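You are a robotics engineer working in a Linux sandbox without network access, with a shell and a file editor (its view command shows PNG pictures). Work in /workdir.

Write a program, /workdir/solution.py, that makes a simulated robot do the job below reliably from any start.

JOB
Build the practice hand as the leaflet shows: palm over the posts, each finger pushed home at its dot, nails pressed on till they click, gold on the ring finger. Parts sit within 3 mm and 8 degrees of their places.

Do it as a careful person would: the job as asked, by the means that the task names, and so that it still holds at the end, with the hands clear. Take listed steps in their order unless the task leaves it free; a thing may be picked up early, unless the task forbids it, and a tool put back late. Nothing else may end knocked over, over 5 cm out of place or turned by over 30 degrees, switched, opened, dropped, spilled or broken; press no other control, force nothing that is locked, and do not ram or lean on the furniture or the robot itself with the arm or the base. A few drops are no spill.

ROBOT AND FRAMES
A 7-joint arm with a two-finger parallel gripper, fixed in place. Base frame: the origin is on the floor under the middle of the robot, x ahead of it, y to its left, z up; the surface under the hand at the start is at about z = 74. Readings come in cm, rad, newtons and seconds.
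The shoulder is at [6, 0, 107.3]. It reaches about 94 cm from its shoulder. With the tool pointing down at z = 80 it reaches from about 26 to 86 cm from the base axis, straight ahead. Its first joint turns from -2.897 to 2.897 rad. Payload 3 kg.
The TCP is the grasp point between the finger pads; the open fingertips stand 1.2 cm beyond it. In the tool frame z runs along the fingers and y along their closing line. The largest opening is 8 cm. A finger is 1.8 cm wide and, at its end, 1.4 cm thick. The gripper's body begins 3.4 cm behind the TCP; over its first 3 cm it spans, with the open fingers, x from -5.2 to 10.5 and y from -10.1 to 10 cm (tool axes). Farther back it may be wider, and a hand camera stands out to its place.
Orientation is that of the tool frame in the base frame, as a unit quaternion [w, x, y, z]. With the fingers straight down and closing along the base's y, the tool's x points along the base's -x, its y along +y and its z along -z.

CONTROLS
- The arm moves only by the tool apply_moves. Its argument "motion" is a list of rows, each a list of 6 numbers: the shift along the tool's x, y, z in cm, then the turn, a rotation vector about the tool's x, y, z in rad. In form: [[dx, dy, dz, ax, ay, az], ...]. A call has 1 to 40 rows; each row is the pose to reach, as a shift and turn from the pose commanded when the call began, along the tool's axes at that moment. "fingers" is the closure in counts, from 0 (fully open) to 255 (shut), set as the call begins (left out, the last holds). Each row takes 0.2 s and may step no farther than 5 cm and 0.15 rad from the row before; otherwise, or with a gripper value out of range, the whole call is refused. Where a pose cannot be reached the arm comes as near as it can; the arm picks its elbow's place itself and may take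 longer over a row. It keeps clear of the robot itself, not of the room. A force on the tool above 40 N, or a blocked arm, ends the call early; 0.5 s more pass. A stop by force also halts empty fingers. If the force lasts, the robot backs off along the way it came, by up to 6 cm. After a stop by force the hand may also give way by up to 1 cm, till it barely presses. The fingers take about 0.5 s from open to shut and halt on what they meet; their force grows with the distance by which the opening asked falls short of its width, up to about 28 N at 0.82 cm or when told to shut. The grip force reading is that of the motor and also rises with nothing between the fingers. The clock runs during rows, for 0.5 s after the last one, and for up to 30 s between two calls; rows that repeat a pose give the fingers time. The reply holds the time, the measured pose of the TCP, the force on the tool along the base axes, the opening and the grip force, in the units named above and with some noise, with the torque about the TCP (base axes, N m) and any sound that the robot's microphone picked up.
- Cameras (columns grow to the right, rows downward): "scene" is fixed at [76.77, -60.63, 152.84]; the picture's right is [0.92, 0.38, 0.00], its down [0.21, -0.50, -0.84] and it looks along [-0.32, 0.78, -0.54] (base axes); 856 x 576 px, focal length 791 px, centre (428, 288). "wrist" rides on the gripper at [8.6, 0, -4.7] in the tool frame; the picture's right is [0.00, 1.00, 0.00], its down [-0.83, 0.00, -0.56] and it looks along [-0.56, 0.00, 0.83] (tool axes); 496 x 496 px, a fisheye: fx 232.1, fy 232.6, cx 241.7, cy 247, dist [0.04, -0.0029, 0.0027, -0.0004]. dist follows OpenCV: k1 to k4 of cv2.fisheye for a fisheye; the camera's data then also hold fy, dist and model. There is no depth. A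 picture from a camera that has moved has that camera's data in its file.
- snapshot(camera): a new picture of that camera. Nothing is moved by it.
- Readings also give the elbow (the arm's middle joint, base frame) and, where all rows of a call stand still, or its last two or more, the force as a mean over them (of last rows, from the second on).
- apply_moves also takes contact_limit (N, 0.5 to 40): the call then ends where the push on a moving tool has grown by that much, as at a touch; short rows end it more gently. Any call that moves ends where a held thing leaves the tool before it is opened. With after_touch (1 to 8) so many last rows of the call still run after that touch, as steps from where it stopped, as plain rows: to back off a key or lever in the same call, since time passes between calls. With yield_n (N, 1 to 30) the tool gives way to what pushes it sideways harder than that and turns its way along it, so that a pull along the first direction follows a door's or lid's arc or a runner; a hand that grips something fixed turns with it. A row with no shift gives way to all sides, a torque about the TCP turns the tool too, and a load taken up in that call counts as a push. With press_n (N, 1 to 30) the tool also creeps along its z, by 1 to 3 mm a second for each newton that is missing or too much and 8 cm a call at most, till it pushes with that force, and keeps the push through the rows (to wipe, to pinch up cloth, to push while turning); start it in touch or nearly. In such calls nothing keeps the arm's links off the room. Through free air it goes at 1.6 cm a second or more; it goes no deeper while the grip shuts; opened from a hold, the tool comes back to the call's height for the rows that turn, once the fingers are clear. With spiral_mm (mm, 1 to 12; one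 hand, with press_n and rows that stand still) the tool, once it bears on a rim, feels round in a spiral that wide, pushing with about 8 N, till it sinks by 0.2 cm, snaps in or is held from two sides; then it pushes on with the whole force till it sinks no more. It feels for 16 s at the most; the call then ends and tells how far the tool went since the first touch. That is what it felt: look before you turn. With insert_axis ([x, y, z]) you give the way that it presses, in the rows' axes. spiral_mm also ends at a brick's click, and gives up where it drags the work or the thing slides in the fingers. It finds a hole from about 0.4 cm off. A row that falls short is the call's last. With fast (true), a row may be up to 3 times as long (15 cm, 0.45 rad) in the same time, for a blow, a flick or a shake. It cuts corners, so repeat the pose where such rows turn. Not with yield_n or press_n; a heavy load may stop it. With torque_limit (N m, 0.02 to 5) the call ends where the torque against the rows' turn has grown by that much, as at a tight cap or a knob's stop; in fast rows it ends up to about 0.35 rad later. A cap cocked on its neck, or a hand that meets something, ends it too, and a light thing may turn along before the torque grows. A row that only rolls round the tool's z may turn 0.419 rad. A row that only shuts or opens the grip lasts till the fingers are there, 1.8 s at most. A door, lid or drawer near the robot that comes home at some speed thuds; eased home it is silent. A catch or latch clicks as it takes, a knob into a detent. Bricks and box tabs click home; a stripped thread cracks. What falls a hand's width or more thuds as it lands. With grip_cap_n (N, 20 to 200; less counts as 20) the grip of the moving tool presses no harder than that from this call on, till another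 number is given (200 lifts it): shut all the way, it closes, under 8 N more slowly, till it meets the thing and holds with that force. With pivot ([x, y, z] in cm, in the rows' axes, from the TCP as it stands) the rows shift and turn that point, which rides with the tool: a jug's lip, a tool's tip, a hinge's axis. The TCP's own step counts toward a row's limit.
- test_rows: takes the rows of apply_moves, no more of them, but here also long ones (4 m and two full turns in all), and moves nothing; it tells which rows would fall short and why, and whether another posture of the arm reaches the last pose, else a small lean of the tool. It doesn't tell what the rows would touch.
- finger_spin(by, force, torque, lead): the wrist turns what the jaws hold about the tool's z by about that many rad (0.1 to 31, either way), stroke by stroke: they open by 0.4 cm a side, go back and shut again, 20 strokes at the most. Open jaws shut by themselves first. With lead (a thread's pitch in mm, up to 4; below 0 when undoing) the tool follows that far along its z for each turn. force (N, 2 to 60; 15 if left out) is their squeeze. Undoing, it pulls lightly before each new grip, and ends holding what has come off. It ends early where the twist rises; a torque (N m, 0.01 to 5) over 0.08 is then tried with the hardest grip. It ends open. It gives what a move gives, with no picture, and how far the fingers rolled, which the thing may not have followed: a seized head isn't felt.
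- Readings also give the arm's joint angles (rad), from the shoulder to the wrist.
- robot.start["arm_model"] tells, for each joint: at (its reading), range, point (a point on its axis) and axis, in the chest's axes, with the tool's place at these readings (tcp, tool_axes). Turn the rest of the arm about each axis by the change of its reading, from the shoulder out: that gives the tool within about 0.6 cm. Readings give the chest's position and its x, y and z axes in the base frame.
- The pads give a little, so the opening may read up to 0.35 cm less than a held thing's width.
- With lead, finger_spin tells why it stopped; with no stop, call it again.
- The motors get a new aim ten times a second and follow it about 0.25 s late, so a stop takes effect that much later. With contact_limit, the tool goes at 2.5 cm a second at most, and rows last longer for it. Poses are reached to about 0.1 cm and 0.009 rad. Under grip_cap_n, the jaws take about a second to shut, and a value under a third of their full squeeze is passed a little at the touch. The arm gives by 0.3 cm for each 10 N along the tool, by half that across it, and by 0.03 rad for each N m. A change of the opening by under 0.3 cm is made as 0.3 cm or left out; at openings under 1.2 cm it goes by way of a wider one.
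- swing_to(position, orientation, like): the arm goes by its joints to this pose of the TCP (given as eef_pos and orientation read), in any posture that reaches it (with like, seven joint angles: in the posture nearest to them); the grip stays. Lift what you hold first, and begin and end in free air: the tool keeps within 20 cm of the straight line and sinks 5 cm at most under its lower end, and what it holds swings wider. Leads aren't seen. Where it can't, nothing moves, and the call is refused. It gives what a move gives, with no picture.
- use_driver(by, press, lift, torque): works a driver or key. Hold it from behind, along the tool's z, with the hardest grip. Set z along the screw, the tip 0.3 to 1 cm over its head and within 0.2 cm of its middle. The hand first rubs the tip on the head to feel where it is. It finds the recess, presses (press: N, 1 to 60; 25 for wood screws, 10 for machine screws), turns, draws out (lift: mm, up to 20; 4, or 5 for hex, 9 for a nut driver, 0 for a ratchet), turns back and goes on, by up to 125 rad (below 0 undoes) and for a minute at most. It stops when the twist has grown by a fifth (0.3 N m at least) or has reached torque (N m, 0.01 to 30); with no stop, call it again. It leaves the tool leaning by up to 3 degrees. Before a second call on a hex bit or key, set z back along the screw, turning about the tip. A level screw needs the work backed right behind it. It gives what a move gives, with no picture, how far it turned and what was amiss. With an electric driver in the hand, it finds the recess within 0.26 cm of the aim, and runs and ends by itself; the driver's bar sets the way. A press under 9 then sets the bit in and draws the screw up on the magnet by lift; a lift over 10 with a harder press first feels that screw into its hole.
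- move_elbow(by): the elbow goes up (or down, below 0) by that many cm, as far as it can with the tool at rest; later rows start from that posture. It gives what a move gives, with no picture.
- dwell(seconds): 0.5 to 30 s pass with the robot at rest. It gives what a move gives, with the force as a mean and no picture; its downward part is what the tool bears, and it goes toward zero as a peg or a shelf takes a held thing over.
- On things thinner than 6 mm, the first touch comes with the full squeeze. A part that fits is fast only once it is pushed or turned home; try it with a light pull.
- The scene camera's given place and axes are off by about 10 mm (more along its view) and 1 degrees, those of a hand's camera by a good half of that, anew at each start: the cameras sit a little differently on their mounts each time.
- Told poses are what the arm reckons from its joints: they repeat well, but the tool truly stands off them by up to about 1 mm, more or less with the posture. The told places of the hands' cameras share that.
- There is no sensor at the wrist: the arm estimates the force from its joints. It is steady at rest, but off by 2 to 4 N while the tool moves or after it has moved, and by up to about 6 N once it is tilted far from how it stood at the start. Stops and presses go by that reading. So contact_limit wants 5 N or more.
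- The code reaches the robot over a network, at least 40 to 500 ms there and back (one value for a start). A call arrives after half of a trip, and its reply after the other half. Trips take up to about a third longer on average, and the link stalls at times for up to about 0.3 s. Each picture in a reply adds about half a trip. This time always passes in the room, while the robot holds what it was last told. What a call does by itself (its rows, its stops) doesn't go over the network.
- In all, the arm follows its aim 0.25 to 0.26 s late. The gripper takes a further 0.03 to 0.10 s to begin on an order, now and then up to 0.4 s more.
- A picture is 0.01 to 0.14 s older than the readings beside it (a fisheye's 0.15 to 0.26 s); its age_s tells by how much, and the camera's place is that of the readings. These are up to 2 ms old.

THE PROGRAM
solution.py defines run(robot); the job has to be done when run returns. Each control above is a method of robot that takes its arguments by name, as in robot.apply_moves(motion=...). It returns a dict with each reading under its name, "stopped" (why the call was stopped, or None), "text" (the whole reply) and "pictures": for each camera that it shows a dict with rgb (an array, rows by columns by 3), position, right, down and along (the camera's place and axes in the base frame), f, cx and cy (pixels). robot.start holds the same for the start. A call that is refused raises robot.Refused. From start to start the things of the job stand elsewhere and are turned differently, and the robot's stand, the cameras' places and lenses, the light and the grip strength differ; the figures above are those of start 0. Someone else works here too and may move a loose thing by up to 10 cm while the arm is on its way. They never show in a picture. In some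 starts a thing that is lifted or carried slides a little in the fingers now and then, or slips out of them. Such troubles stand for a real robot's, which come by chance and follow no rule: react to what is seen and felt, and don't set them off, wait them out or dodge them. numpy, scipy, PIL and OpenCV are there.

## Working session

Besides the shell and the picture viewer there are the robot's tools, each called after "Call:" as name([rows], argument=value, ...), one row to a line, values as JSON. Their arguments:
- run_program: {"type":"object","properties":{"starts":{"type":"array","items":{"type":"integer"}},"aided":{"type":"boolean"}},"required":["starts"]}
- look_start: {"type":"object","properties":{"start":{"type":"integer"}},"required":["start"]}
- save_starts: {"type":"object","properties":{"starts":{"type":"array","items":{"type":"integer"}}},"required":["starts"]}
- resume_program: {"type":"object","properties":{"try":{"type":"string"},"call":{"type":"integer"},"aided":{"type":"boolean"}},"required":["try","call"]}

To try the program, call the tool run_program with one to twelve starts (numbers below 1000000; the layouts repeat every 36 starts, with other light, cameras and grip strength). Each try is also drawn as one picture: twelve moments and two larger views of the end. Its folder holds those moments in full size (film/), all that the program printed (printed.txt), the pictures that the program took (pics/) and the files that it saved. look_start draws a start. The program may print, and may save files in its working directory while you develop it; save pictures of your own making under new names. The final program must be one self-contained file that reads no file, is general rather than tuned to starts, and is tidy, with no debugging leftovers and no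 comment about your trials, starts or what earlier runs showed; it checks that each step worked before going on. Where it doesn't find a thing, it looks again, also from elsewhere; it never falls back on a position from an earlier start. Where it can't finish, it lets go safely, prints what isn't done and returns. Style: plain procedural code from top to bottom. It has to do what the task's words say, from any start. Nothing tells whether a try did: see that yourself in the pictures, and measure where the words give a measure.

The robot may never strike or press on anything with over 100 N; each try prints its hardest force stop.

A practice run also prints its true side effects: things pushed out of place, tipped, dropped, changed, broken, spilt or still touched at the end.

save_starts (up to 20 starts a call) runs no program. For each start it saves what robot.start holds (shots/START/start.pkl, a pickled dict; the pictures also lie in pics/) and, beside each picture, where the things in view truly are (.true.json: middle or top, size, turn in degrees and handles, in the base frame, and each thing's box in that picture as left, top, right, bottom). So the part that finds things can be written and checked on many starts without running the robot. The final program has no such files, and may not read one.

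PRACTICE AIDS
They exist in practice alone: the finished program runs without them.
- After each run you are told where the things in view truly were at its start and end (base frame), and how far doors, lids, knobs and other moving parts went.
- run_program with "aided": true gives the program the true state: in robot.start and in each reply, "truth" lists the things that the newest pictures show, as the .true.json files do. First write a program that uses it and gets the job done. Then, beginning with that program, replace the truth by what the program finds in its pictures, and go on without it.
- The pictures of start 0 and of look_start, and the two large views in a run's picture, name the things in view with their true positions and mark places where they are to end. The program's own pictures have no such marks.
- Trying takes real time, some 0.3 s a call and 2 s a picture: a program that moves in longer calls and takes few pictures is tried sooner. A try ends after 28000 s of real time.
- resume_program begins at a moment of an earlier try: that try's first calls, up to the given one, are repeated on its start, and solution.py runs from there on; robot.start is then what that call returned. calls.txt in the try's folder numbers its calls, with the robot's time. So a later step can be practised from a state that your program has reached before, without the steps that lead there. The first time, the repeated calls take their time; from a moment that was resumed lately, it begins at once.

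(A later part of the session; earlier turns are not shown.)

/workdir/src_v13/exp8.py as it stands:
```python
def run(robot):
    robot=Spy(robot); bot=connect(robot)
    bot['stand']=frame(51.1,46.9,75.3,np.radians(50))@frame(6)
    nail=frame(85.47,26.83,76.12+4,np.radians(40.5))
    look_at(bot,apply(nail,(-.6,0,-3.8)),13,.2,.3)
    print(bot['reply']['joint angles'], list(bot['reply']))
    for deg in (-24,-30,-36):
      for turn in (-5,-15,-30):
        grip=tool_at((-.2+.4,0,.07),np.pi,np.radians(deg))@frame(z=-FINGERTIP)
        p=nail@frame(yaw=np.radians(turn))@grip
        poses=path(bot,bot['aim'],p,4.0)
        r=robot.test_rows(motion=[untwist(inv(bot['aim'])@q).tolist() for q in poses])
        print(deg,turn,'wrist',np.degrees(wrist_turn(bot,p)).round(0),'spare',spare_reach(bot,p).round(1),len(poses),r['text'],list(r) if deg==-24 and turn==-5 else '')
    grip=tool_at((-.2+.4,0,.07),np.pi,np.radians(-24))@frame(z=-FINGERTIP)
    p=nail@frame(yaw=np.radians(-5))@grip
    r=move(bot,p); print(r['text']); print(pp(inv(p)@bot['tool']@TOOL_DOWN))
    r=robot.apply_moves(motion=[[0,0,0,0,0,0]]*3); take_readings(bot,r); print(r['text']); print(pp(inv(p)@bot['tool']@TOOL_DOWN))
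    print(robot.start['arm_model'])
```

```bash
cd /workdir && cat src/p4_setup.py src/p5_handling.py
```

```text
# ---------------------------------------------------------------- looking around

def viewpoint(bot, point, heading, distance, slant=0.1, roll=0.0):
    """A tool pose whose camera sees a point from a distance and a slant, or as nearly so as the arm can."""
    sight = frame(yaw=heading) @ twist([0, 0, 0, roll, 0, 0])
    eye = np.asarray(point) - distance * apply(sight, [np.sin(slant), 0, -np.cos(slant)])
    towards = np.array([np.cos(bearing(bot, point)), np.sin(bearing(bot, point)), 0.0])
    for pull, more_pitch in sorted(lattice(range(-15, 40), range(0, 41, 5)), key=lambda way: abs(way[0]) + way[1] / 6):
        pose = tool_at((0, 0, 0), heading, np.radians(more_pitch) + min(slant - 0.35, 0), roll)
        pose[:3, 3] = eye - pull * towards - pose[:3, :3] @ bot['told_mount'][:3, 3]
        pose = raised(pose, max(0.0, TABLE + 5.5 - apply(pose, GRIPPER)[:, 2].min()))
        seen = apply(inv(pose @ bot['told_mount']), point)
        if seen[2] > np.cos(0.62) * norm(seen) and usable(bot, pose) and spare_reach(bot, pose) > 1.5:
            return pose
    raise Trouble('there is no place to look from')


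def look_at(bot, point, distance, slant=0.1, roll=0.0, heading=None):
    heading = bearing(bot, point) if heading is None else heading
    travel(bot, viewpoint(bot, point, heading, distance, slant, roll), fingers=255 if bot['holding'] else 0)
    return look(bot)


def on_stand(bot, point):
    return np.all(np.abs(apply(inv(bot['stand']), point)[:2]) < np.array(STAND_SIZE[:2]) / 2)


def surface_under(bot, point):
    return TABLE + (STAND_SIZE[2] if on_stand(bot, point) else BOARD)


def resting_at(bot, name, point):
    """A guess for a part that lies loose at a point."""
    height = TABLE + BOARD + HOLDER_HEIGHT - 0.3 if name in NAILS else surface_under(bot, point)
    return frame(point[0], point[1], height)


def open_ground(bot, name):
    """Tells where the middle of a part may be: not on the leaflet, not out of reach, not where another part is."""
    def allowed(points):
        x, y, _ = apply(inv(bot['stand']), points).T
        free = (x < LEAFLET_FOOT + 1) | (y < LEAFLET_ENDS[0]) | (y > LEAFLET_ENDS[1])
        for other, pose in bot['parts'].items():
            x, y, _ = apply(inv(pose), points).T
            if other != name and name in NAILS and other in NAILS:
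                free &= np.hypot(x + 0.6, y) > 1.3
            elif other != name and name in FINGERS and other in FINGERS:
                free &= np.hypot(x - np.clip(x, -FINGERS[other]['length'], 0), y) > 1.2
            elif name in FINGERS and other == 'palm':
                free &= np.hypot(x + 6.5, y + 0.3) > 4.6
        return free & (norm(points[:, :2] - bot['shoulder'][:2], axis=1) < 98)

    return allowed


def search(bot, names, near=None):
    """Looks over the table, beginning near a point, until it has a rough pose for each of these parts."""
    places = [(0, -28), (0, 32), (-4, 0), (2, 18), (-18, -20), (-18, 24), (-22, 0), (-6, -46), (-8, 48), (14, -34), (14, 42)]
    spots = [apply(bot['stand'], (x, y, 0)) for x, y in places]
    scores = dict.fromkeys(names, 0.3)
    for name in names:
        bot['parts'].pop(name, None)
    for spot in spots if near is None else [near] + spots:
        wanted = [name for name in names if scores[name] < 0.55]
        if not wanted:
            break
        view = look_at(bot, spot, 22)
        for name in wanted:
            model = model_of(name)
            guess = resting_at(bot, name, spot) @ frame(*-np.array(model['centre']) * (1, 1, 0))
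            pose, score = find(bot, view, model, guess, 17, allowed=open_ground(bot, name))
            print('   search', name, round(score, 2), pp(pose))  #D
            if score > scores[name]:
                scores[name], bot['parts'][name] = score, pose


def crossing(bot, views, model, poses):
    """The pose at the height where two views agree about the middle of a thing."""
    points = [apply(pose, model['centre']) for pose in poses]
    rays = [point - camera_of(bot, view)[:3, 3] for point, view in zip(points, views)]
    slopes = [ray / ray[2] for ray in rays]
    spreading = slopes[0] - slopes[1]
    rise = np.clip((points[1] - points[0]) @ spreading / (spreading @ spreading + 1e-3), -2.5, 2.5)
    turn = wrap(yaw_of(poses[1]) - yaw_of(poses[0]))
    yaw = yaw_of(poses[0]) + 0.5 * (turn if abs(turn) < np.pi / 2 else wrap(turn + np.pi))
    return frame(*0.5 * (points[0] + points[1] + rise * (slopes[0] + slopes[1])), yaw) @ inv(frame(*model['centre']))


def inspect(bot, name, guess):
    """Measures a part near a guess, from two sides. Gives its pose and the views, or None twice."""
    model = model_of(name)
    middle = apply(guess, model['centre'])
    views, poses = [], []
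    for roll in (-0.3, 0.3):
        views.append(look_at(bot, middle, 17 if name == 'palm' else 13, 0.2, roll))
        pose, score = find(bot, views[-1], model, guess, 3, allowed=open_ground(bot, name))
        print('   inspect', name, round(score, 2), pp(pose))  #D
        if score < 0.3:
            return None, None
        poses.append(pose)
    centre, play = frame(*model['centre']), (1, 1, 0.5, 0, 0.2, 0.2) if name in FINGERS else LOOSE
    guesses = [crossing(bot, views, model, poses) @ centre @ frame(yaw=turn) @ inv(centre)
               for turn in ((0, np.pi) if name in NAILS else (0,))]
    pose, share, _ = max((measure(bot, views, model, pose, play, (5, 3, 2, 1.5)) for pose in guesses), key=lambda fit: fit[1])
    print('   loose fit', round(share, 2), pp(pose))  #D
    if tilt_of(pose) < (0.04 if name == 'palm' else 0.12):
        pose, share, _ = measure(bot, views, model, levelled(pose @ centre) @ inv(centre), LEVEL, (3, 2, 1.5))
    print('   inspected', name, round(share, 2), pp(pose), versus(name, pose))  #D
    return (pose, views) if share > 0.55 else (None, None)


def locate(bot, name):
    """Measures a part where it was last known to be, and searches for it if it is not there."""
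    near = None
    for _ in range(3):
        if name in bot['parts']:
            pose, views = inspect(bot, name, bot['parts'][name])
            if views:
                bot['parts'][name], bot['views'][name] = pose, views
                return pose
            near = apply(bot['parts'][name], model_of(name)['centre'])
        search(bot, [name], near)
    raise Lost('the %s is not to be found' % name)


# ---------------------------------------------------------------- getting ready

def connect(robot):
    """The program's state: the last readings, the arm's measures, the camera's mount and the parts' poses."""
    start, arm = robot.start, robot.start['arm_model']
    shoulder, elbow, wrist = (np.array(arm['point'][k]) for k in (1, 3, 5))
    axis = np.array(arm['tool_axes'][2])
    hand = np.array(arm['tcp']) - wrist
    bot = dict(robot=robot, gains=np.ones(3), clicks=0, parts={}, views={}, clicked=set(), attempts=Counter(), holding=None,
               shoulder=shoulder + start['chest position'], arm_length=norm(elbow - shoulder) + norm(wrist - elbow),
               hand_length=abs(hand @ axis), wrist_offset=norm(np.cross(hand, axis)))
    take_readings(bot, start)
    bot['told_mount'] = inv(bot['tool']) @ told_pose(start['pictures']['wrist'])
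    bot['mount'], bot['aim'] = bot['told_mount'], bot['tool']
    return bot


def white_balance(bot, view, plane):
    """Makes the table top grey in this view and in all later ones; it is the commonest colour around."""
    colours, seen = top_view(bot, view, plane, 40, 0.5)
    light = colours[seen].mean(1)
    typical = np.median(colours[seen][light > 0.7 * np.percentile(light, 70)], axis=0)
    view['image'] *= typical.mean() / typical
    bot['gains'] = bot['gains'] * typical.mean() / typical


def find_stand(bot):
    """Looks for the stand from high up, turning farther and farther to both sides."""
    def glance(direction):
        ahead = frame(*bot['shoulder'][:2], 0, direction)
        go(bot, raised(bot['aim'], max(0.0, TABLE + 33 - bot['aim'][2, 3])),
           ahead @ tool_at((42, 0, TABLE + 33), 0), fingers=0)
        view, guess = look(bot), ahead @ frame(58, 0, TABLE + STAND_SIZE[2])
        white_balance(bot, view, guess)
        pose, score = find(bot, view, stand_model(), guess, 45, np.pi / 4, 0.5)
        print('stand', round(score, 2), pp(pose), versus('stand', pose))  #D
        return pose, score

    first = bearing(bot, bot['tool'][:3, 3])
    for turn in (0, -0.7, -1.4, -0.35, 0.7, 1.4):
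        pose, score = glance(np.clip(first + turn, -1.9, 1.9))
        if score > 0.4:
            pose, score = glance(bearing(bot, pose[:3, 3]))
            if score > 0.55:
                bot['stand'] = pose
                return
    raise Trouble('the stand is not to be found')


def calibrate(bot):
    """Finds how the camera really sits on the hand, from views of the palm from many sides."""
    model = palm_model()
    palm = locate(bot, 'palm')
    middle = apply(palm, model['centre'])
    traced = []
    for turn, distance, slant, roll in [(0, 16, 10, 20), (0, 16, 10, -20), (0, 16, -8, 0), (0, 17, 25, 0),
                                        (-60, 16, 20, 0), (0, 22, 35, 0), (60, 16, 20, 0), (120, 17, 20, 0)]:
        view = look_at(bot, middle, distance, np.radians(slant), np.radians(roll), bearing(bot, middle) + np.radians(turn))
        pose, score = find(bot, view, model, palm, 2.5, 0.15)
        pose, share, edges = measure(bot, [view], model, pose, LOOSE, (6, 4, 2.5, 1.5))
        print('calib', turn, round(score, 2), round(share, 2), pp(pose))  #D
        if score > 0.4 and share > 0.55:
            traced.append(edges)
    if len(traced) < 5:
        raise Trouble('the palm was not seen well enough to calibrate the camera')

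    def misfits(values):
        mount, pose = bot['told_mount'] @ twist(values[:6]), palm @ twist(values[6:])
        return [np.concatenate([misfit(edge, inv(edge['view']['tool'] @ mount) @ pose) for edge in edges]) for edges in traced]

    play = [0.5] * 3 + [0.012] * 3 + [2, 2, 1, 0.1, 0.1, 0.2]
    values = solve(lambda values: np.concatenate(misfits(values)), play, 20.0)
    values += solve(lambda more: np.concatenate(misfits(values + more)), play, 1.0)
    print('mount', values[:6].round(4), 'rms', np.round([np.median(np.abs(gaps)) for gaps in misfits(values)], 2))  #D
    if max(np.median(np.abs(gaps)) for gaps in misfits(values)) > 0.8:
        raise Trouble('the views of the palm do not agree')
    bot['mount'], bot['parts']['palm'] = bot['told_mount'] @ twist(values[:6]), palm @ twist(values[6:])


# ---------------------------------------------------------------- taking hold and putting down

def grips_for(name):
    """The ways to hold a part: what each costs, by how much it turns the part, and the tool in the part's frame."""
    for backwards, degrees in lattice((0, 1), range(-39, 16, 3)):
        heading, pitch = np.pi * backwards, np.radians(degrees)
        lean = np.sin(pitch) * (-1 if backwards else 1)
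        cost = abs(degrees) / 10 + 2 * backwards
        if name == 'palm':
            if degrees > -30:
                yield cost + 3 * backwards, 0.0, tool_at((-1.2, 0, 2.3), heading, pitch)
        elif name in FINGERS:
            length = FINGERS[name]['length']
            for x, roll in lattice((-0.3 - length / 2, 2.0 - length, -1.8), (0.0, -0.2, 0.2)):
                tip = (x, 0, 0.35 + 0.8 * abs(lean) + 0.5 * abs(roll))
                yield (cost + 0.5 * abs(x + 0.3 + length / 2) + 15 * abs(roll), 0.0,
                       tool_at(tip, heading, pitch, roll) @ frame(z=-FINGERTIP))
        else:
            tip = (-0.2 + lean, 0, -0.17 + 0.6 * abs(lean))
            for turn in np.radians(np.arange(-30, 31, 5)):
                yield cost + 7 * abs(turn), turn, tool_at(tip, heading, pitch) @ frame(z=-FINGERTIP)


def plan(bot, name, targets):
    """The handiest grip that serves both where the part is and at one of the targets, the first preferred."""
    best = None
    for cost, turn, grip in sorted(grips_for(name), key=lambda way: way[0]):
        if best and cost > best[0]:
            break
        start = bot['parts'][name] @ frame(yaw=turn) @ grip
        for rank, target in enumerate(targets):
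            if usable(bot, start) and usable(bot, target @ grip):
                spare = min(spare_reach(bot, start), spare_reach(bot, target @ grip))
                total = cost + 10 * rank + 2 * max(0.0, 2.5 - spare)
                if not best or total < best[0]:
                    best = total, turn, grip, rank
    if not best:
        raise Trouble('the %s cannot be reached' % name)
    print('   plan', name, 'cost %.1f turn %.0f' % (best[0], np.degrees(best[1])), pp(best[2]), best[3])  #D
    return best[1:]


def confirm(bot, name):
    """A last look at a part from above its grip. Refines its pose, or reports that it has moved."""
    model, known, view = model_of(name), bot['parts'][name], look(bot)
    pose, share, _ = measure(bot, [view], model, known, LYING)
    shift = norm(apply(pose, model['centre']) - apply(known, model['centre']))
    print('   confirm', name, round(share, 2), pp(inv(known) @ pose))  #D
    if share < 0.45 or shift > 0.4:
        raise Trouble('the %s is not where it was' % name)
    bot['parts'][name] = measure(bot, bot['views'][name] + [view], model, known, LEVEL, (2.5, 1.5))[0]
    return bot['parts'][name]


def pick(bot, name, grip, turn=0.0, gap=1.3):
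    """Shuts the jaws, opened by a gap, on a part that has just been located. Gives its pose in the tool's frame."""
    if name == 'palm':
        opening, width, hover = FULL_OPENING, CUFF[1], 5.0
    elif name in FINGERS:
        opening, width, hover = FINGERS[name]['width'] - 0.1 + gap, FINGERS[name]['width'] - 0.2, 2.4
    else:
        opening, width, hover = 1.5 + gap, 1.25, 2.0
    travel(bot, raised(bot['parts'][name] @ frame(yaw=turn) @ grip, hover), fingers=counts(max(opening, 3.0)))
    pose = confirm(bot, name) @ frame(yaw=turn)
    go(bot, raised(pose @ grip, hover - 0.3), fingers=counts(opening))
    if nudge(bot, pose @ grip, 8, 0.4) > 0.25:
        raise Trouble('the jaws met something on the way down to the %s' % name)
    reached = set_jaws(bot, 0)
    print('   gripped', name, reached, pp(inv(pose @ grip) @ bot['tool'] @ TOOL_DOWN))  #D
    if abs(reached - width) > 0.35:
        raise Trouble('the jaws did not get the %s' % name)
    landing = (inv(pose) @ bot['tool'])[:3, 3] - grip[:3, 3]
    bot['holding'] = name
    return inv(frame(landing[0], 0, landing[2]) @ grip)


def carry(bot, name, held, pose):
    """Brings the part in the jaws to a pose, no higher than the hand calls for, and makes sure that it came along."""
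    width, end = bot['reply']['width'], pose @ inv(held)
    posts = apply(bot['stand'], POSTS_ON_STAND + (0,))
    past_posts = name == 'palm' or min(norm(passed[:2, 3] - posts[:2]) for passed in path(bot, bot['aim'], end, 1.0)) < 8.5
    underside = posts[2] + 0.6 + (POST_HEIGHT if past_posts else PALM_HEIGHT)
    height = underside + (PIN_LENGTH if name in NAILS else 0) + end[2, 3] - pose[2, 3]
    try:
        travel(bot, end, step=2.5, height=height)
    finally:
        bot['parts'][name] = at_height(bot['tool'] @ held, resting_at(bot, name, bot['tool'][:3, 3])[2, 3])
    if bot['reply']['width'] < 0.6 * width:
        raise Trouble('the %s slipped out of the jaws' % name)


def palm_in_hand(bot, view, held):
    """Measures how the palm sits in the jaws now."""
    pose = measure(bot, [view], held_palm_model(), view['tool'] @ held, SLIDING, (20, 16, 12, 8, 5))[0]
    pose, share, _ = measure(bot, [view], held_palm_model(), pose, LOOSE)
    print('   in hand palm', round(share, 2), pp(inv(view['tool'] @ held) @ pose))  #D
    return inv(view['tool']) @ pose if share > 0.5 else held


def let_go(bot, clearance=0.8):
    """Opens the jaws just enough and lifts them clear."""
    bot['holding'] = None
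    set_jaws(bot, bot['reply']['width'] + clearance)
    go(bot, raised(bot['tool'], 3.0), step=1.0)


def set_down(bot, name, held, pose):
    """Lowers the part from above a pose until it rests, and lets go. Gives False if something is in the way."""
    if nudge(bot, raised(pose, 0.45) @ inv(held), 6, 0.25) > 0.25:
        go(bot, raised(bot['tool'], 1.0), step=0.5)
        return False
    if nudge(bot, raised(pose, -0.3) @ inv(held), 5, 0.08) < 0.05 and not bot['reply']['stopped']:
        nudge(bot, at_height(pose, TABLE - 0.2) @ inv(held), 5, 0.1)
    bot['parts'][name] = levelled(bot['tool'] @ held)
    print('   set down', name, pp(inv(pose) @ bot['tool'] @ held))  #D
    let_go(bot)
    return True


def put(bot, name, held, *places):
    """Sets the part in the jaws down at the first of these places that is free. Tells whether that was the very first."""
    for place in places:
        carry(bot, name, held, raised(place, POST_HEIGHT + 1.0 if name == 'palm' else 2.2))
        if set_down(bot, name, held, place):
            return place is places[0]
    raise Trouble('there is no free place for the %s' % name)


def get_clear(bot):
    """After any trouble: puts down what the jaws still hold, where they are, and lifts them."""
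    bot['aim'] = bot['tool']
    if bot['holding'] and bot['reply']['width'] > 0.6:
        nudge(bot, at_height(bot['tool'], TABLE + FINGERTIP), 5, 0.15)
    bot['holding'] = None
    if bot['reply']['grasp_force'] > 5:
        set_jaws(bot, bot['reply']['width'] + 0.8)
    move(bot, raised(bot['tool'], max(1.0, TRAVEL_HEIGHT + 1 - bot['tool'][2, 3])), step=1.5)


def insist(bot, step, *arguments, tries=6):
    """Repeats a step until it tells that its work is done."""
    reason = 'it did not stay in place'
    for _ in range(tries):
        try:
            if step(bot, *arguments) is not False:
                return
        except Trouble as trouble:
            reason = str(trouble)
            get_clear(bot)
            if isinstance(trouble, Lost):
                break
            print('Trying again:', reason)
    raise Trouble(reason)
```

```bash
cd /workdir && cat src/p6_steps.py src/dev.py
```

```text
# ---------------------------------------------------------------- the steps; each gives True once it sees its work done

def offset(pose, place):
    """How far a pose is from a place: along it, across it, above it, and the turn."""
    return np.r_[(inv(place) @ pose)[:3, 3], yaw_of(inv(place) @ pose)]


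def locate_posts(bot):
    """Where the palm belongs, from three views of the posts."""
    model = posts_model()
    for _ in range(2):
        guess = bot['stand'] @ frame(*POSTS_ON_STAND)
        views = []
        for x, y in ((-1, -5), (-1, 5), (-2, 0)):
            travel(bot, guess @ tool_at((x, y, 7), 0), fingers=0)
            views.append(look(bot))
        pose, score = find(bot, views[0], model, guess, 2.5, 0.12)
        pose, share, _ = measure(bot, views, model, pose, LYING, (8, 5, 3, 2))
        print('posts', round(score, 2), round(share, 2), pp(pose), versus('stand', pose @ inv(frame(*POSTS_ON_STAND))))  #D
        if score > 0.25 and share > 0.5:
            bot['stand'] = pose @ inv(frame(*POSTS_ON_STAND))
            return pose
        find_stand(bot)
    raise Trouble('the posts are not to be found')


def mount_palm(bot):
    palm = locate(bot, 'palm')
    stand, score = find(bot, bot['views']['palm'][0], stand_model(), bot['stand'], 2, 0.15, 0.25)
    along, across, above, turn = offset(palm, stand @ frame(*POSTS_ON_STAND))
    print('   stand by palm', round(score, 2), pp(inv(bot['stand']) @ stand))  #D
    if score > 0.35 and np.hypot(along, across) < 2.2 and abs(above) < 0.25 and abs(turn) < 0.15 and tilt_of(palm) < 0.04:
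        return True
    posts = locate_posts(bot)
    targets = [posts, posts @ frame(-9.0)]
    _, grip, rank = plan(bot, 'palm', targets)
    held = pick(bot, 'palm', grip)
    carry(bot, 'palm', held, raised(targets[rank], POST_HEIGHT + 1.0))
    if rank:
        put(bot, 'palm', held, targets[rank], palm)
        return False
    for x, y in ((0, 0), (0, 0), (0.25, 0), (-0.25, 0), (0, 0.25), (0, -0.25)):
        held = palm_in_hand(bot, look(bot), held)
        place = posts @ frame(x, y)
        go(bot, raised(place, POST_HEIGHT + 0.4) @ inv(held), step=0.5)
        if nudge(bot, raised(place, 1.0) @ inv(held), 8, 0.15) < 0.4 and set_down(bot, 'palm', held, place):
            return False
        go(bot, raised(place, POST_HEIGHT + 1.0) @ inv(held), step=0.5)
    put(bot, 'palm', held, palm)
    raise Trouble('the palm does not go over the posts')


def follow_hand(bot):
    """Finds the palm anew, and takes the stand and all that is on it to have moved along."""
    riders = {name: inv(bot['parts']['palm']) @ pose for name, pose in bot['parts'].items() if on_stand(bot, pose[:3, 3])}
    palm = levelled(locate(bot, 'palm'))
    bot['parts'].update({name: palm @ pose for name, pose in riders.items()})
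    bot['stand'] = at_height(palm, TABLE + STAND_SIZE[2]) @ inv(frame(*POSTS_ON_STAND))


def see_palm(bot, views):
    """Measures the palm on its posts again. Tells whether it is still about where it was."""
    pose, score = find(bot, views[0], palm_model(), bot['parts']['palm'], 1.5, 0.1)
    pose, share, _ = measure(bot, views, palm_model(), pose, LEVEL)
    print('   hand', round(score, 2), round(share, 2), pp(pose), versus('palm', pose))  #D
    if score < 0.2 or share < 0.5:
        return False
    bot['parts']['palm'] = pose
    return True


def survey_hand(bot, name, guess):
    """Measures the palm, and a finger that should be near a pose in the palm's frame. Tells whether it is there."""
    for _ in range(2):
        palm = bot['parts']['palm']
        middle = apply(palm @ guess, (-0.35 * FINGERS[name]['length'], 0, 1.5))
        views = [look_at(bot, middle, 12, 0.15, roll, yaw_of(palm @ seat_of(name))) for roll in (-0.25, 0.25)]
        if see_palm(bot, views):
            break
        follow_hand(bot)
    pose, score = find(bot, views[0], finger_model(name), bot['parts']['palm'] @ guess, 2.0, 0.3)
    pose, share, _ = measure(bot, views, finger_model(name), pose, LEVEL)
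    print('   finger', name, round(score, 2), round(share, 2), pp(inv(bot['parts']['palm'] @ seat_of(name)) @ pose))  #D
    if score < 0.3 or share < 0.5:
        return False
    bot['parts'][name], bot['views'][name] = pose, views
    return True


def is_home(bot, name):
    along, across, above, turn = offset(bot['parts'][name], bot['parts']['palm'] @ seat_of(name))
    return abs(along) < 0.13 and abs(across) < 0.2 and abs(above) < 0.25 and abs(turn) < 0.06


def before_peg(bot, name):
    """Whether a finger lies lined up in front of its peg, or part of the way on it."""
    along, across, above, turn = offset(bot['parts'][name], bot['parts']['palm'] @ seat_of(name))
    return -4.5 < along < 0.4 and abs(across) < 0.8 and abs(above) < 0.3 and abs(turn) < 0.2


def push_home(bot, name):
    """Takes a finger near its tip, where the jaws clear its neighbours, and slides it onto its peg."""
    seat = bot['parts']['palm'] @ seat_of(name)
    along = offset(bot['parts'][name], seat)[0]
    held = pick(bot, name, tool_at((1.3 - FINGERS[name]['length'], 0, 1.45), 0), gap=0.7)
    if along < -PEG_LENGTH - 0.1:
        go(bot, seat @ frame(-PEG_LENGTH - 0.4, 0, 0.03) @ inv(held), step=0.4)
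    short = nudge(bot, seat @ frame(0.15, 0, 0.03) @ inv(held), 6, 0.1)
    print('   pushed', name, round(short, 2), pp(inv(seat) @ bot['tool'] @ held), bot['reply']['force'])  #D
    if short > 0.6:
        go(bot, seat @ frame(-PEG_LENGTH - 1.0, 0, 0.03) @ inv(held), step=0.3)
    bot['parts'][name] = levelled(bot['tool'] @ held)
    bot['aim'] = bot['tool']
    let_go(bot, 0.5)


def mount_finger(bot, name):
    if name in bot['parts'] and before_peg(bot, name):
        if survey_hand(bot, name, inv(bot['parts']['palm']) @ bot['parts'][name]):
            if is_home(bot, name):
                return True
            if before_peg(bot, name):
                push_home(bot, name)
                return False
    origin = locate(bot, name)
    targets = [bot['parts']['palm'] @ seat_of(name) @ frame(-PEG_LENGTH - 1.5),
               bot['stand'] @ frame(-2.5, -8.5), bot['stand'] @ frame(-2.5, -9.5, 0, -0.4)]
    _, grip, rank = plan(bot, name, targets)
    if not put(bot, name, pick(bot, name, grip), targets[rank], origin):
        follow_hand(bot)
    return False


def bed_on_hand(bot, name):
    """Where a nail belongs when its finger is home and straight."""
    finger = NAILS[name]
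    return at_height(bot['parts']['palm'] @ seat_of(finger), bot['parts'][finger][2, 3]) @ bed_of(finger)


def nail_on(bot, name):
    """Measures a nail on its fingertip. Tells whether it is there."""
    model = model_of(name)
    for _ in range(2):
        bed = bed_on_hand(bot, name)
        views = [look_at(bot, apply(bed, (0.4, 0, 0.2)), 11, 0.15, roll, yaw_of(bed)) for roll in (-0.3, 0.3)]
        if see_palm(bot, views):
            break
        follow_hand(bot)
    pose, score = find(bot, views[0], model, bed, 0.8, 0.6)
    pose, share, _ = measure(bot, views, model, pose, LEVEL)
    print('   nail on', name, round(score, 2), round(share, 2), pp(inv(bed_on_hand(bot, name)) @ pose))  #D
    if score < 0.3 or share < 0.5:
        return False
    bot['parts'][name], bot['views'][name] = pose, views
    return True


def straighten(bot, name):
    """Takes a nail on its fingertip and brings it, and the finger with it, into line."""
    held = pick(bot, name, tool_at((-0.2, 0, FINGERTIP - 0.1), 0), gap=0.7)
    bed = at_height(bed_on_hand(bot, name), (bot['tool'] @ held)[2, 3])
    nudge(bot, bed @ inv(held), 8, 0.1)
    let_go(bot, 0.6)


def press(bot, name):
    """Presses a nail that sits in its hole with the shut jaws until it clicks."""
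    over = at_height(levelled(bot['parts'][name]), bed_on_hand(bot, name)[2, 3])
    over = over @ tool_at((-0.1, 0, FINGERTIP + NAIL_SECTIONS[4][2]), 0)
    travel(bot, raised(over, 1.5), fingers=255)
    go(bot, raised(over, 0.55), step=0.4)
    clicks = bot['clicks']
    feel(bot, raised(over, -1.6), 33)
    if bot['clicks'] > clicks:
        bot['clicked'].add(name)
    go(bot, raised(bot['aim'], 1.0), step=0.3)
    go(bot, raised(over, 2.5), step=0.5)


def hover_over_hole(bot, name, held):
    """Carries a nail over the hole of its finger, and gives its place there as seen from close by."""
    finger = NAILS[name]
    hole = dict(centre=(0, 0, 0), patches=[dict(kind='hole', points=circle(0, 0, 0, 0.19), whole=True)])
    for _ in range(2):
        bed = at_height(frame(*(bot['parts'][finger] @ bed_of(finger))[:3, 3], yaw_of(bed_on_hand(bot, name))),
                        bed_on_hand(bot, name)[2, 3])
        carry(bot, name, held, raised(bed, 2.8))
        seen, share, _ = measure(bot, [look(bot)], hole, bed, (1, 1, 0, 0, 0, 0))
        print('   hole', round(share, 2), pp(inv(bed) @ seen))  #D
        if share > 0.5 and norm(seen[:2, 3] - bed[:2, 3]) < 0.35:
            return frame(*0.5 * (seen[:3, 3] - bed[:3, 3])) @ bed
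        survey_hand(bot, finger, seat_of(finger))
    return bed


def seat_pin(bot, name, held, bed):
    """Lowers a nail till its pin is in the hole, trying around the aim if it meets the rim."""
    ring = [(radius * np.cos(angle), radius * np.sin(angle)) for radius, count in ((0.17, 6), (0.34, 10))
            for angle in 2 * np.pi * np.arange(count) / count]
    for x, y in [(0, 0)] + ring:
        place = bed @ frame(x, y)
        go(bot, raised(place, PIN_LENGTH + 0.3) @ inv(held), step=0.3)
        feel(bot, place @ inv(held), 4)
        height = offset(bot['tool'] @ held, bed)[2]
        print('   pin', round(x, 2), round(y, 2), pp(inv(bed) @ bot['tool'] @ held))  #D
        if height < 0.5 * (PIN_LENGTH + NAIL_PROUD):
            return
        go(bot, raised(place, PIN_LENGTH + 0.3) @ inv(held), step=0.3)
    raise Trouble('the pin of the %s does not find its hole' % name)


def mount_nail(bot, name):
    finger, attempts = NAILS[name], bot['attempts']
    if name in bot['parts'] and norm(offset(bot['parts'][name], bed_on_hand(bot, name))[:2]) < 1.0 and nail_on(bot, name):
        along, across, above, turn = offset(bot['parts'][name], bed_on_hand(bot, name))
        crooked = along < -0.17 or abs(across) > 0.15 or abs(turn) > (0.09 if name in bot['clicked'] else 0.06)
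        if crooked and attempts['straighten', name] < 4:
            attempts['straighten', name] += 1
            straighten(bot, name)
        elif name in bot['clicked'] or (attempts['press', name] >= 2 and above < NAIL_PROUD):
            return True
        else:
            attempts['press', name] += 1
            press(bot, name)
        return False
    if not mount_finger(bot, finger):
        return False
    locate(bot, name)
    turn, grip, _ = plan(bot, name, [bed_on_hand(bot, name)])
    held = pick(bot, name, grip, turn)
    go(bot, raised(bot['aim'], PIN_LENGTH + 0.3), step=0.3)
    bed = hover_over_hole(bot, name, held)
    clicks = bot['clicks']
    seat_pin(bot, name, held, bed)
    if bot['clicks'] > clicks:
        bot['clicked'].add(name)
    bot['parts'][name] = at_height(bed_on_hand(bot, name), (bot['tool'] @ held)[2, 3])
    across = offset(bot['parts'][name], bed)[1]
    go(bot, frame(*across * bed[:3, 1]) @ bot['tool'], step=0.1)
    let_go(bot, 0.6)
    return False


def sort_nails(bot):
    """Hands out the red nails by their distance, since the farthest needs the grip that suits the little finger."""
    names = [name for name in NAILS if name.startswith('red') and name in bot['parts']]
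    poses = sorted((bot['parts'][name] for name in names), key=lambda pose: norm(pose[:2, 3] - bot['shoulder'][:2]))
    bot['parts'].update(zip(names, poses))


def run(robot):
    robot = Spy(robot)  #D
    bot = connect(robot)
    steps = [('the palm', mount_palm, ())]
    steps += [('the %s finger' % name, mount_finger, (name,)) for name in FINGERS]
    steps += [('the nail of the %s finger' % finger, mount_nail, (name,)) for name, finger in NAILS.items()]
    steps += [('the last check of the %s finger' % finger, mount_nail, (name,)) for name, finger in NAILS.items()]
    try:
        insist(bot, find_stand, tries=2)
        insist(bot, calibrate, tries=3)
        search(bot, list(NAILS))
        sort_nails(bot)
        search(bot, list(FINGERS), apply(bot['stand'], (0, 32, 0)))
        while steps:
            print('=====', steps[0][0], robot.n, bot['reply']['time'])  #D
            keep(bot, robot.n)  #D
            insist(bot, steps[0][1], *steps[0][2], tries=12)
            steps.pop(0)
    except Trouble as trouble:
        print('Stopped because %s. Not done: %s.' % (trouble, ', '.join(step[0] for step in steps)))
    else:
        print('The hand is built.')
    move(bot, at_height(bot['aim'], TABLE + 20), fingers=0)
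    summary(robot, bot)  #D
# ---- dev helpers
import pickle, time
np.set_printoptions(precision=3,suppress=True,linewidth=200)
TR={}
def upd(r):
    for t in r.get('truth') or []:
        TR[t['name'].replace('practice ','').replace(' finger','') if 'nail' not in t['name'] else 'nail%.0f_%.0f'%tuple(t['centre'][:2])]=t
def tpose(name):
    t=TR[name]; F=frame(*t['centre'][:2],t['foot_top_z'][0],np.radians(t['yaw']+90))
    if name=='palm': return F@frame(4.75,1.2)
    if name=='stand': return F@frame(z=1.3)
    if name in FINGERS: return F@frame(FINGERS[name]['length']/2)
    return F@frame(.6,0,.5)
def versus(name,pose):
    if name in NAILS:
        ks=[k for k in TR if k.startswith('nail')]
        if not ks: return ''
        name=min(ks,key=lambda k:norm(np.array(TR[k]['centre'])-pose[:3,3]))
    return 'err '+pp(inv(tpose(name))@pose) if name in TR else ''
def pp(T):
    lean=np.degrees(untwist(inv(levelled(T))@T@(TOOL_DOWN if T[2,2]<0 else np.eye(4)))[3:5])
    return '(%.2f %.2f %.2f | %.1f%s)'%(*T[:3,3],np.degrees(yaw_of(T)),' lean %.1f %.1f'%tuple(lean) if norm(lean)>.05 else '')
class Spy:
    def __init__(s,robot): STARTED.add('Spy'); s.r=robot; s.start=robot.start; s.Refused=robot.Refused; s.n=0; s.pics=0; s.events=[]; s.t0=time.time(); upd(robot.start)
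    def __getattr__(s,k):
        f=getattr(s.r,k)
        def g(**kw):
            r=f(**kw); s.n+=1; upd(r); s.pics+=k=='snapshot'; s.t=r.get('time')
            if k=='apply_moves' and (r['stopped'] or 'heard' in r):
                print('      #%d'%s.n,{a:b for a,b in kw.items() if a!='motion'},r['eef_pos'],'F',r['force'],'w',r['width'],str(r['stopped']).replace('stopped in ','').replace('the force on the tool ','')[:40],r.get('heard',''))
            return r
        return g
def keep(bot,n):
    pickle.dump({k:v for k,v in bot.items() if k not in('robot','views')},open('state_%d.pkl'%n,'wb'))
def summary(robot,bot=None):
    if bot and 'stand' in bot and TR:
        TR.clear(); look_at(bot,bot['stand'][:3,3],24)
        if 'palm' in TR and 'stand' in TR:
            st,pm=tpose('stand'),tpose('palm'); nom=st@frame(*POSTS_ON_STAND)
            print('TRUE palm',pp(inv(nom)@pm))
            for f in FINGERS:
                b=nom@seat_of(f)@bed_of(f); ks=[k for k in TR if k.startswith('nail')]
                if f in TR and ks:
                    k=min(ks,key=lambda k:norm(np.array(TR[k]['centre'])-b[:3,3]))
                    print('TRUE',f,pp(inv(nom@seat_of(f)@frame(-FINGERS[f]['length']/2))@tpose(f)@frame(-FINGERS[f]['length']/2)),'nail',pp(inv(b)@tpose(k)))
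    print('calls',robot.n,'pics',robot.pics,'sim',robot.t,'real',round(time.time()-robot.t0))
def resumed(robot,state):
    robot=Spy(robot); bot=pickle.load(open(state,'rb')); bot['robot']=robot; bot['views']={}
    take_readings(bot,robot.start); bot['aim']=bot['tool']
    return robot,bot
import builtins
LOG=[None]
def print(*a,**k):
    if LOG[0] is None and 'Spy' in STARTED: LOG[0]=open('log.txt','w',buffering=1)
    if LOG[0]: builtins.print(*a,**k,file=LOG[0])
    if not LOG[0] or str(a[0]).startswith(('Stopped','The hand','calls','!')): builtins.print(*a,**k)
STARTED=set()
```

View /workdir/start0/pics/000_scene.png

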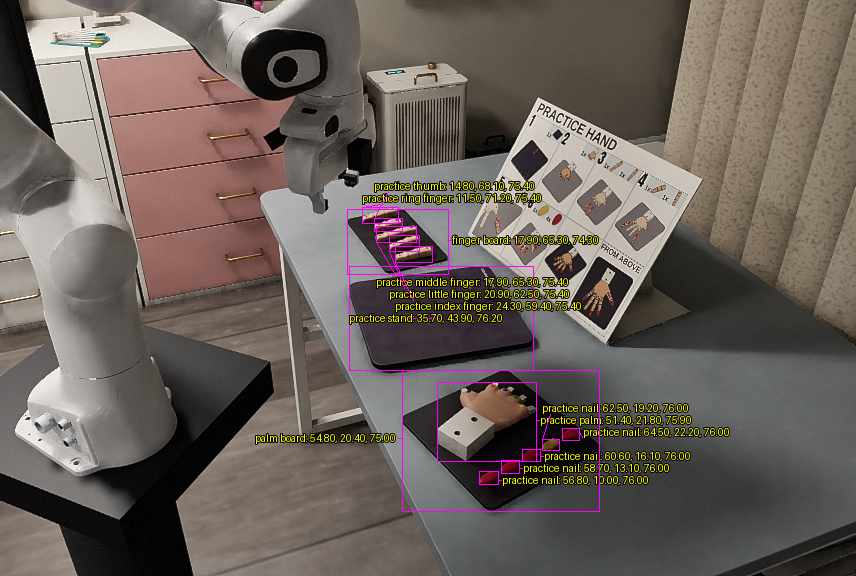

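```bash
cd /workdir && ls runs shots | head -80; cat dv.py tools.py show.py src/exp8.py; ls runs/015_start56 runs/015_start56/film
```

```text
runs:
003_start5
004_start24
005_start24
005_start27
005_start6
006_start24
007_start24
008_start24
009_start24
010_start24
011_start24
012_start24
013_start24
013_start27
013_start29
014_start29
015_start36
015_start37
015_start47
015_start56
015_start61
015_start65
016_start47
017_start0
018_start0

shots:
0
1
10
11
12
13
14
15
16
17
18
19
2
20
21
22
23
24
25
26
27
28
29
3
30
31
32
33
34
35
4
5
6
7
8
9
from tools import *
from solution import *
def load(run,state=None):
    f=sorted(glob.glob(f'runs/{run}/state_*.pkl'),key=lambda f:int(f.split('_')[-1][:-4]))
    bot=pickle.load(open(f[0] if state is None else f'runs/{run}/state_{state}.pkl','rb'))
    P={int(p['file'].split('_')[0]):p for p in pics(run)}
    def V(k,op=8):
        p=P[k]; v=make_view(p,told_pose(p)@inv(bot['told_mount']),bot['gains']); v['opening']=op; return v
    return bot,P,V
def draw(bot,v,edges,pose,k=2,box=None):
    im=up(np.uint8(np.clip(v['image'],0,255)),k); cam=inv(camera_of(bot,v))@pose
    for e in edges:
        if e['view'] is not v: continue
        for q in project(v['lens'],apply(cam,e['points'])): cv2.circle(im,tuple(np.int32((q+.5)*k)),1,(0,255,0),-1)
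        for q in e['edges']: cv2.circle(im,tuple(np.int32((q+.5)*k)),1,(0,0,255),-1)
    if box: c=np.int32(project(v['lens'],apply(cam,[-.6,0,.2]))*k); c=np.maximum(c,box*k); im=im[c[1]-box*k:c[1]+box*k,c[0]-box*k:c[0]+box*k]
    return im
def bycall(run):
    calls=[int(l.split()[0]) for l in open(f'runs/{run}/calls.txt') if 'snapshot' in l and l[0].isdigit()]
    files=sorted(int(os.path.basename(f).split('_')[0]) for f in glob.glob(f'runs/{run}/pics/*.png'))
    files=[f for f in files if f>0]
    return dict(zip(calls,files))
import pickle, json, numpy as np, cv2
from PIL import Image
def sheet(ims, cols, path):
    h=max(i.shape[0] for i in ims); w=max(i.shape[1] for i in ims)
    rows=(len(ims)+cols-1)//cols
    S=np.zeros((rows*h,cols*w,3),np.uint8)
    for k,i in enumerate(ims):
        S[(k//cols)*h:(k//cols)*h+i.shape[0],(k%cols)*w:(k%cols)*w+i.shape[1]]=i
    Image.fromarray(S).save(path)
def start(n): return pickle.load(open(f'/workdir/shots/{n}/start.pkl','rb'))
def truth(n,cam='scene'): return json.load(open(f'/workdir/shots/{n}/pics/000_{cam}.true.json'))['things']
import glob, os
from scipy.spatial.transform import Rotation as Ro
np.set_printoptions(precision=3,suppress=True,linewidth=200)
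def pics(run,cam='wrist'):
    out=[]
    for f in sorted(glob.glob(f'/workdir/runs/{run}/pics/*_{cam}.png'),key=lambda f:int(os.path.basename(f).split('_')[0])):
        p=json.load(open(f[:-4]+'.json'))
        p={k:(np.array(v) if isinstance(v,list) else v) for k,v in p.items()}
        p['rgb']=np.array(Image.open(f).convert('RGB')); p['file']=os.path.basename(f); out.append(p)
    return out
def label(im,t):
    im=np.ascontiguousarray(im); cv2.putText(im,str(t),(3,14),0,.5,(0,255,255),1,cv2.LINE_AA); return im
def up(im,k): return cv2.resize(im,None,fx=k,fy=k,interpolation=cv2.INTER_CUBIC if k>1 else cv2.INTER_AREA)
import sys
from tools import *
run=sys.argv[1]; a=int(sys.argv[2]); b=int(sys.argv[3]); crop=int(sys.argv[4]) if len(sys.argv)>4 else 0
P=pics(run)[a:b]; cols=int(sys.argv[5]) if len(sys.argv)>5 else 4
cy=int(sys.argv[6]) if len(sys.argv)>6 else 170
ims=[p['rgb'][max(cy-crop,0):max(cy-crop,0)+2*crop,242-crop:242+crop] if crop else p['rgb'] for p in P]
sheet([label(up(i.copy(),1200/cols/i.shape[1]),p['file'][:3]) for i,p in zip(ims,P)],cols,'tmp/a.png')
def run(robot):
    robot=Spy(robot); bot=connect(robot); bot['stand']=st=tpose('stand')
    def mid(name,z):
        t=TR[name]; F=frame(*t['centre'][:2],z,np.radians(t['yaw']+90))
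        return F if abs(wrap(yaw_of(F)-yaw_of(st)))<1.6 else F@frame(yaw=np.pi)
    def see(name,note,z=75.3):
        look_at(bot,TR[name]['centre'],12,.3); t=TR[name]; print('!',note,name,t['centre'],t['yaw'],t['size'],t['foot_top_z']); return mid(name,z)
    def bring(name,to):
        F=see(name,'start',74.6); g=tool_at((0,0,1.55),0)
        travel(bot,raised(F@g,3),fingers=counts(2.6)); go(bot,F@g,step=.5); set_jaws(bot,0)
        travel(bot,raised(to@g,.05),step=2); let_go(bot)
    def rolled(F,side,deg):
        a=np.radians(deg)*side; c=frame(z=.75)
        g=F@c@tool_at((0,0,0),0,0,a)@frame(z=-FINGERTIP+.1)
        travel(bot,raised(g,3),fingers=counts(3.0)); nudge(bot,g,8,.4); print('!  width',set_jaws(bot,0),bot['reply']['force'])
        h=F@frame(z=1.15)@tool_at((0,0,0),0,0,-a)@frame(z=-FINGERTIP+.1)
        go(bot,raised(bot['aim'],.8)); go(bot,raised(h,.4)); nudge(bot,h,6,.2); let_go(bot,1.6)
    def pushed(F,side,s,slope):
        op=4.5
        def jaw(y,z): return F@tool_at((0,side*(y+op/2),z+FINGERTIP),0)
        travel(bot,jaw(-1.2,3),fingers=counts(op)); nudge(bot,jaw(-1.2,s),8,.3)
        go(bot,jaw(-.6,s),jaw(-.6+1.5/slope,s+1.5),jaw(.6+1.5/slope,s+1.6),step=.25); go(bot,raised(bot['aim'],3))
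    def lengthwise(F,side):
        def g(z,p): return F@frame(z=z)@tool_at((0,0,0),np.pi/2*side,np.radians(p))@frame(z=-FINGERTIP+.2)
        travel(bot,raised(g(.75,18),3),fingers=0); nudge(bot,g(.75,18),8,.4); print('!  width',set_jaws(bot,0),bot['reply']['force'])
        go(bot,raised(bot['aim'],.9)); go(bot,g(1.6,-42)); nudge(bot,g(1.1,-42),6,.2); let_go(bot,1)
    bring('middle',st@frame(-4,6))
    F=see('middle','brought'); rolled(F,1,22)
    F=see('middle','rolled'); pushed(F,1,.5,1.4)
    F=see('middle','pushed'); 
    bring('index',st@frame(-4,-5))
    F=see('index','brought'); lengthwise(F,1)
    F=see('index','lengthwise'); pushed(F,1,.6,1.4)
    F=see('index','pushed+'); pushed(F,-1,.6,1.4)
    F=see('index','pushed-'); rolled(F,1,22)
    F=see('index','rolled')
runs/015_start56:
calls.txt
film
film.png
log.txt
pics
printed.txt
solution.py
state_30.pkl
state_58.pkl

runs/015_start56/film:
00_0s.png
01_19s.png
02_38s.png
03_66s.png
04_82s.png
05_100s.png
06_120s.png
07_147s.png
08_176s.png
09_222s.png
10_266s.png
11_312s.png
```

```bash
cd /workdir && cat runs/015_start56/log.txt | head -90; cat runs/015_start56/printed.txt | tail -20
```

```text
stand 0.65 (35.34 51.45 75.30 | 132.6) err (0.40 -0.96 -0.00 | 90.6)
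stand 0.9 (35.01 50.84 75.30 | 42.5) err (-0.26 -1.19 0.00 | 0.5)
   search palm 0.97 (54.40 38.30 74.60 | 38.7)
   inspect palm 0.98 (54.62 38.29 74.60 | 38.2)
   inspect palm 0.97 (54.46 38.39 74.60 | 38.6)
   loose fit 0.8 (54.52 38.38 74.69 | 38.9 lean -2.1 -0.1)
   inspected palm 0.74 (54.50 38.43 74.68 | 38.8) err (-0.24 -0.70 0.08 | -0.2)
calib 0 0.95 0.98 (54.26 38.48 74.30 | 38.8 lean -0.3 -0.5)
calib 0 0.98 0.95 (54.50 38.43 74.76 | 38.9 lean -0.6 0.3)
calib 0 0.97 0.95 (54.43 38.38 74.72 | 39.1 lean -1.6 -0.7)
calib 0 0.98 0.95 (54.41 38.44 74.47 | 39.0 lean -0.9 0.1)
calib -60 0.98 0.93 (53.70 38.66 74.38 | 38.9 lean -0.7 0.9)
calib 0 0.98 1.0 (54.36 38.46 74.54 | 39.0 lean 0.2 0.2)
calib 60 0.97 0.96 (54.96 38.98 74.54 | 38.8 lean 0.2 -0.8)
calib 120 0.95 0.96 (54.79 39.71 74.53 | 38.8 lean 0.4 -0.6)
mount [0.573 0.43  0.029 0.003 0.003 0.012] rms [0.34 0.34 0.3  0.21 0.39 0.14 0.17 0.14]
   search red nail 1 0.78 (51.95 22.86 75.70 | 37.7)
   search red nail 2 0.73 (57.62 27.35 75.70 | 37.6)
   search red nail 3 0.73 (54.77 25.08 75.70 | 39.0)
   search gold nail 0.75 (60.47 29.69 75.70 | 41.1)
   search red nail 4 0.68 (63.36 31.87 75.70 | 33.9)
   search ring 0.85 (12.81 87.22 74.60 | 45.7)
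   search middle 0.92 (19.07 80.64 74.60 | 41.4)
   search little 0.87 (20.77 76.91 74.60 | 45.2)
   search index 0.95 (23.07 66.83 74.60 | -101.8)
   search thumb 0.94 (15.27 82.75 74.60 | 39.0)
===== the palm 30 52.7
   inspect palm 0.99 (54.42 39.06 74.67 | 37.6)
   inspect palm 0.98 (54.35 39.10 74.67 | 38.1)
   loose fit 0.94 (54.28 39.14 74.67 | 38.4 lean -0.7 -0.1)
   inspected palm 0.95 (54.27 39.15 74.67 | 38.4) err (0.05 0.00 0.07 | -0.6)
   stand by palm 0.19 (-1.82 0.36 0.00 | 7.0)
posts 0.36 0.81 (39.63 58.23 75.30 | 42.2) err (0.02 -0.01 0.00 | 0.2)
   plan palm cost 0.0 turn 0 (-1.20 0.00 2.30 | -0.0) 0
   confirm palm 0.88 (0.11 0.11 0.00 | 0.1)
   gripped palm 5.17 (-0.07 0.03 -0.05 | 0.0 lean 0.0 0.3)
   in hand palm 0.78 (0.01 -0.01 -0.03 | -0.1 lean 0.2 -0.2)
      #51 {'contact_limit': 5} [38.78, 57.48, 77.72] F [-0.7, -0.8, -1.3] w 5.17 row 10: changed by as much as was asked; 
      #52 {'contact_limit': 5} [38.79, 57.5, 77.72] F [-0.9, -2.1, 2.2] w 5.17 row 3: changed by as much as was asked;  
   set down palm (0.02 0.01 0.03 | -0.1 lean 0.2 0.0)
   inspect palm 0.98 (39.81 58.11 75.33 | 41.5)
   inspect palm 0.98 (39.76 58.13 75.33 | 41.8)
   loose fit 0.96 (39.68 58.16 75.38 | 42.0 lean -0.7 -0.1)
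   inspected palm 0.95 (39.67 58.17 75.37 | 42.0) err (0.03 -0.03 0.07 | 0.0)
   stand by palm 0.64 (1.64 -0.01 0.00 | -0.7)
===== the ring finger 58 100.4
   inspect ring 0.87 (12.82 87.21 74.60 | 44.6)
   inspect ring 0.93 (12.69 87.30 74.60 | 46.2)
   loose fit 0.96 (12.76 87.06 74.75 | 43.9 lean 0.0 -0.5)
   inspected ring 0.98 (12.75 87.06 74.73 | 44.1) err (-0.03 -0.07 0.13 | 0.1)
   plan ring cost 5.2 turn 0 (-5.86 -0.24 1.79 | 3.0 lean 11.0 -15.2) 0
   confirm ring 1.0 (0.07 0.06 0.00 | 0.1)
   gripped ring 1.48 (0.01 0.03 -0.04 | -0.4 lean 0.3 -0.1)
      #68 {} [10.68, 78.08, 80.1] F [1.3, 0.0, -1.0] w 0.0 row 6: the held thing left the tool; the 
Trying again: the arm did not get where it was sent (stopped in row 6: the held thing left the tool; the commanded pose is now the measured one)
   inspect ring 0.0 (14.85 82.24 74.60 | 42.6 lean -0.1 -0.2)
   search ring 0.86 (11.89 87.20 74.60 | 67.2)
   inspect ring 0.84 (11.94 87.18 74.60 | 65.7)
   inspect ring 0.89 (11.77 87.25 74.60 | 67.7)
   loose fit 0.98 (11.86 87.08 74.73 | 65.9 lean 0.0 -0.2)
   inspected ring 0.96 (11.85 87.07 74.73 | 65.9) err (-0.07 -0.05 0.13 | -0.1)
   plan ring cost 2.4 turn 0 (-5.87 0.00 1.72 | -0.0 lean 0.0 -15.0) 0
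   confirm ring 1.0 (0.01 -0.00 0.00 | 0.1)
      #82 {'contact_limit': 8} [9.46, 81.82, 77.34] F [1.4, 0.1, 0.7] w 3.01 row 7: changed by as much as was asked;  
      #83 {'contact_limit': 8} [9.48, 81.86, 77.33] F [0.2, 1.2, 0.4] w 3.01 row 4: changed by as much as was asked;  
Trying again: the jaws met something on the way down to the ring
   inspect ring 0.89 (11.93 87.15 74.73 | 65.2)
   inspect ring 0.91 (11.85 87.19 74.73 | 67.1)
   loose fit 0.98 (11.88 87.10 74.75 | 65.8 lean 0.0 -0.4)
   inspected ring 0.96 (11.87 87.09 74.74 | 65.9) err (-0.05 -0.06 0.14 | -0.1)
   plan ring cost 2.4 turn 0 (-5.87 0.00 1.72 | -0.0 lean 0.0 -15.0) 0
   confirm ring 1.0 (-0.05 0.05 0.00 | 0.3)
      #92 {'contact_limit': 8} [9.44, 81.8, 77.36] F [0.4, -0.7, 0.2] w 3.04 row 6: changed by as much as was asked;  
      #93 {'contact_limit': 8} [9.49, 81.83, 77.36] F [0.6, -0.7, 0.8] w 3.05 row 3: changed by as much as was asked;  
Trying again: the jaws met something on the way down to the ring
   inspect ring 0.9 (11.93 87.19 74.70 | 65.2)
   inspect ring 0.94 (11.83 87.20 74.70 | 67.1)
   loose fit 0.98 (11.88 87.10 74.75 | 65.8 lean 0.0 -0.5)
   inspected ring 0.98 (11.87 87.08 74.73 | 65.8) err (-0.05 -0.06 0.13 | -0.2)
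   plan ring cost 2.4 turn 0 (-5.87 0.00 1.72 | -0.0 lean 0.0 -15.0) 0
   confirm ring 1.0 (-0.01 0.03 0.00 | 0.2)
      #102 {'contact_limit': 8} [9.45, 81.76, 77.35] F [1.1, 0.9, 1.9] w 3.04 row 6: changed by as much as was asked;  
      #103 {'contact_limit': 8} [9.45, 81.74, 77.34] F [0.9, 1.8, 0.6] w 3.04 row 3: changed by as much as was asked;  
Trying again: the jaws met something on the way down to the ring
   inspect ring 0.9 (11.94 87.17 74.72 | 65.2)
   inspect ring 0.94 (11.82 87.20 74.72 | 67.1)
   loose fit 1.0 (11.87 87.07 74.77 | 65.8 lean 0.0 -0.2)
   inspected ring 1.0 (11.87 87.07 74.76 | 65.8) err (-0.07 -0.06 0.16 | -0.2)
   plan ring cost 2.4 turn 0 (-5.87 0.00 1.72 | -0.0 lean 0.0 -15.0) 0
   confirm ring 0.96 (-0.07 0.07 0.00 | 0.5)
Stopped because the jaws met something on the way down to the ring. Not done: the ring finger, the middle finger, the little finger, the index finger, the thumb finger, the nail of the thumb finger, the nail of the index finger, the nail of the middle finger, the nail of the ring finger, the nail of the little finger, the last check of the thumb finger, the last check of the index finger, the last check of the middle finger, the last check of the ring finger, the last check of the little finger.
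calls 187 pics 63 sim None real 594
```

```bash
cd /workdir && sed -n 1,140p runs/013_start24/log.txt 2>/dev/null | grep -v feel | cut -c1-170 | head -150 || head -100 runs/013_start24/printed.txt
```

```text
(no output)
```

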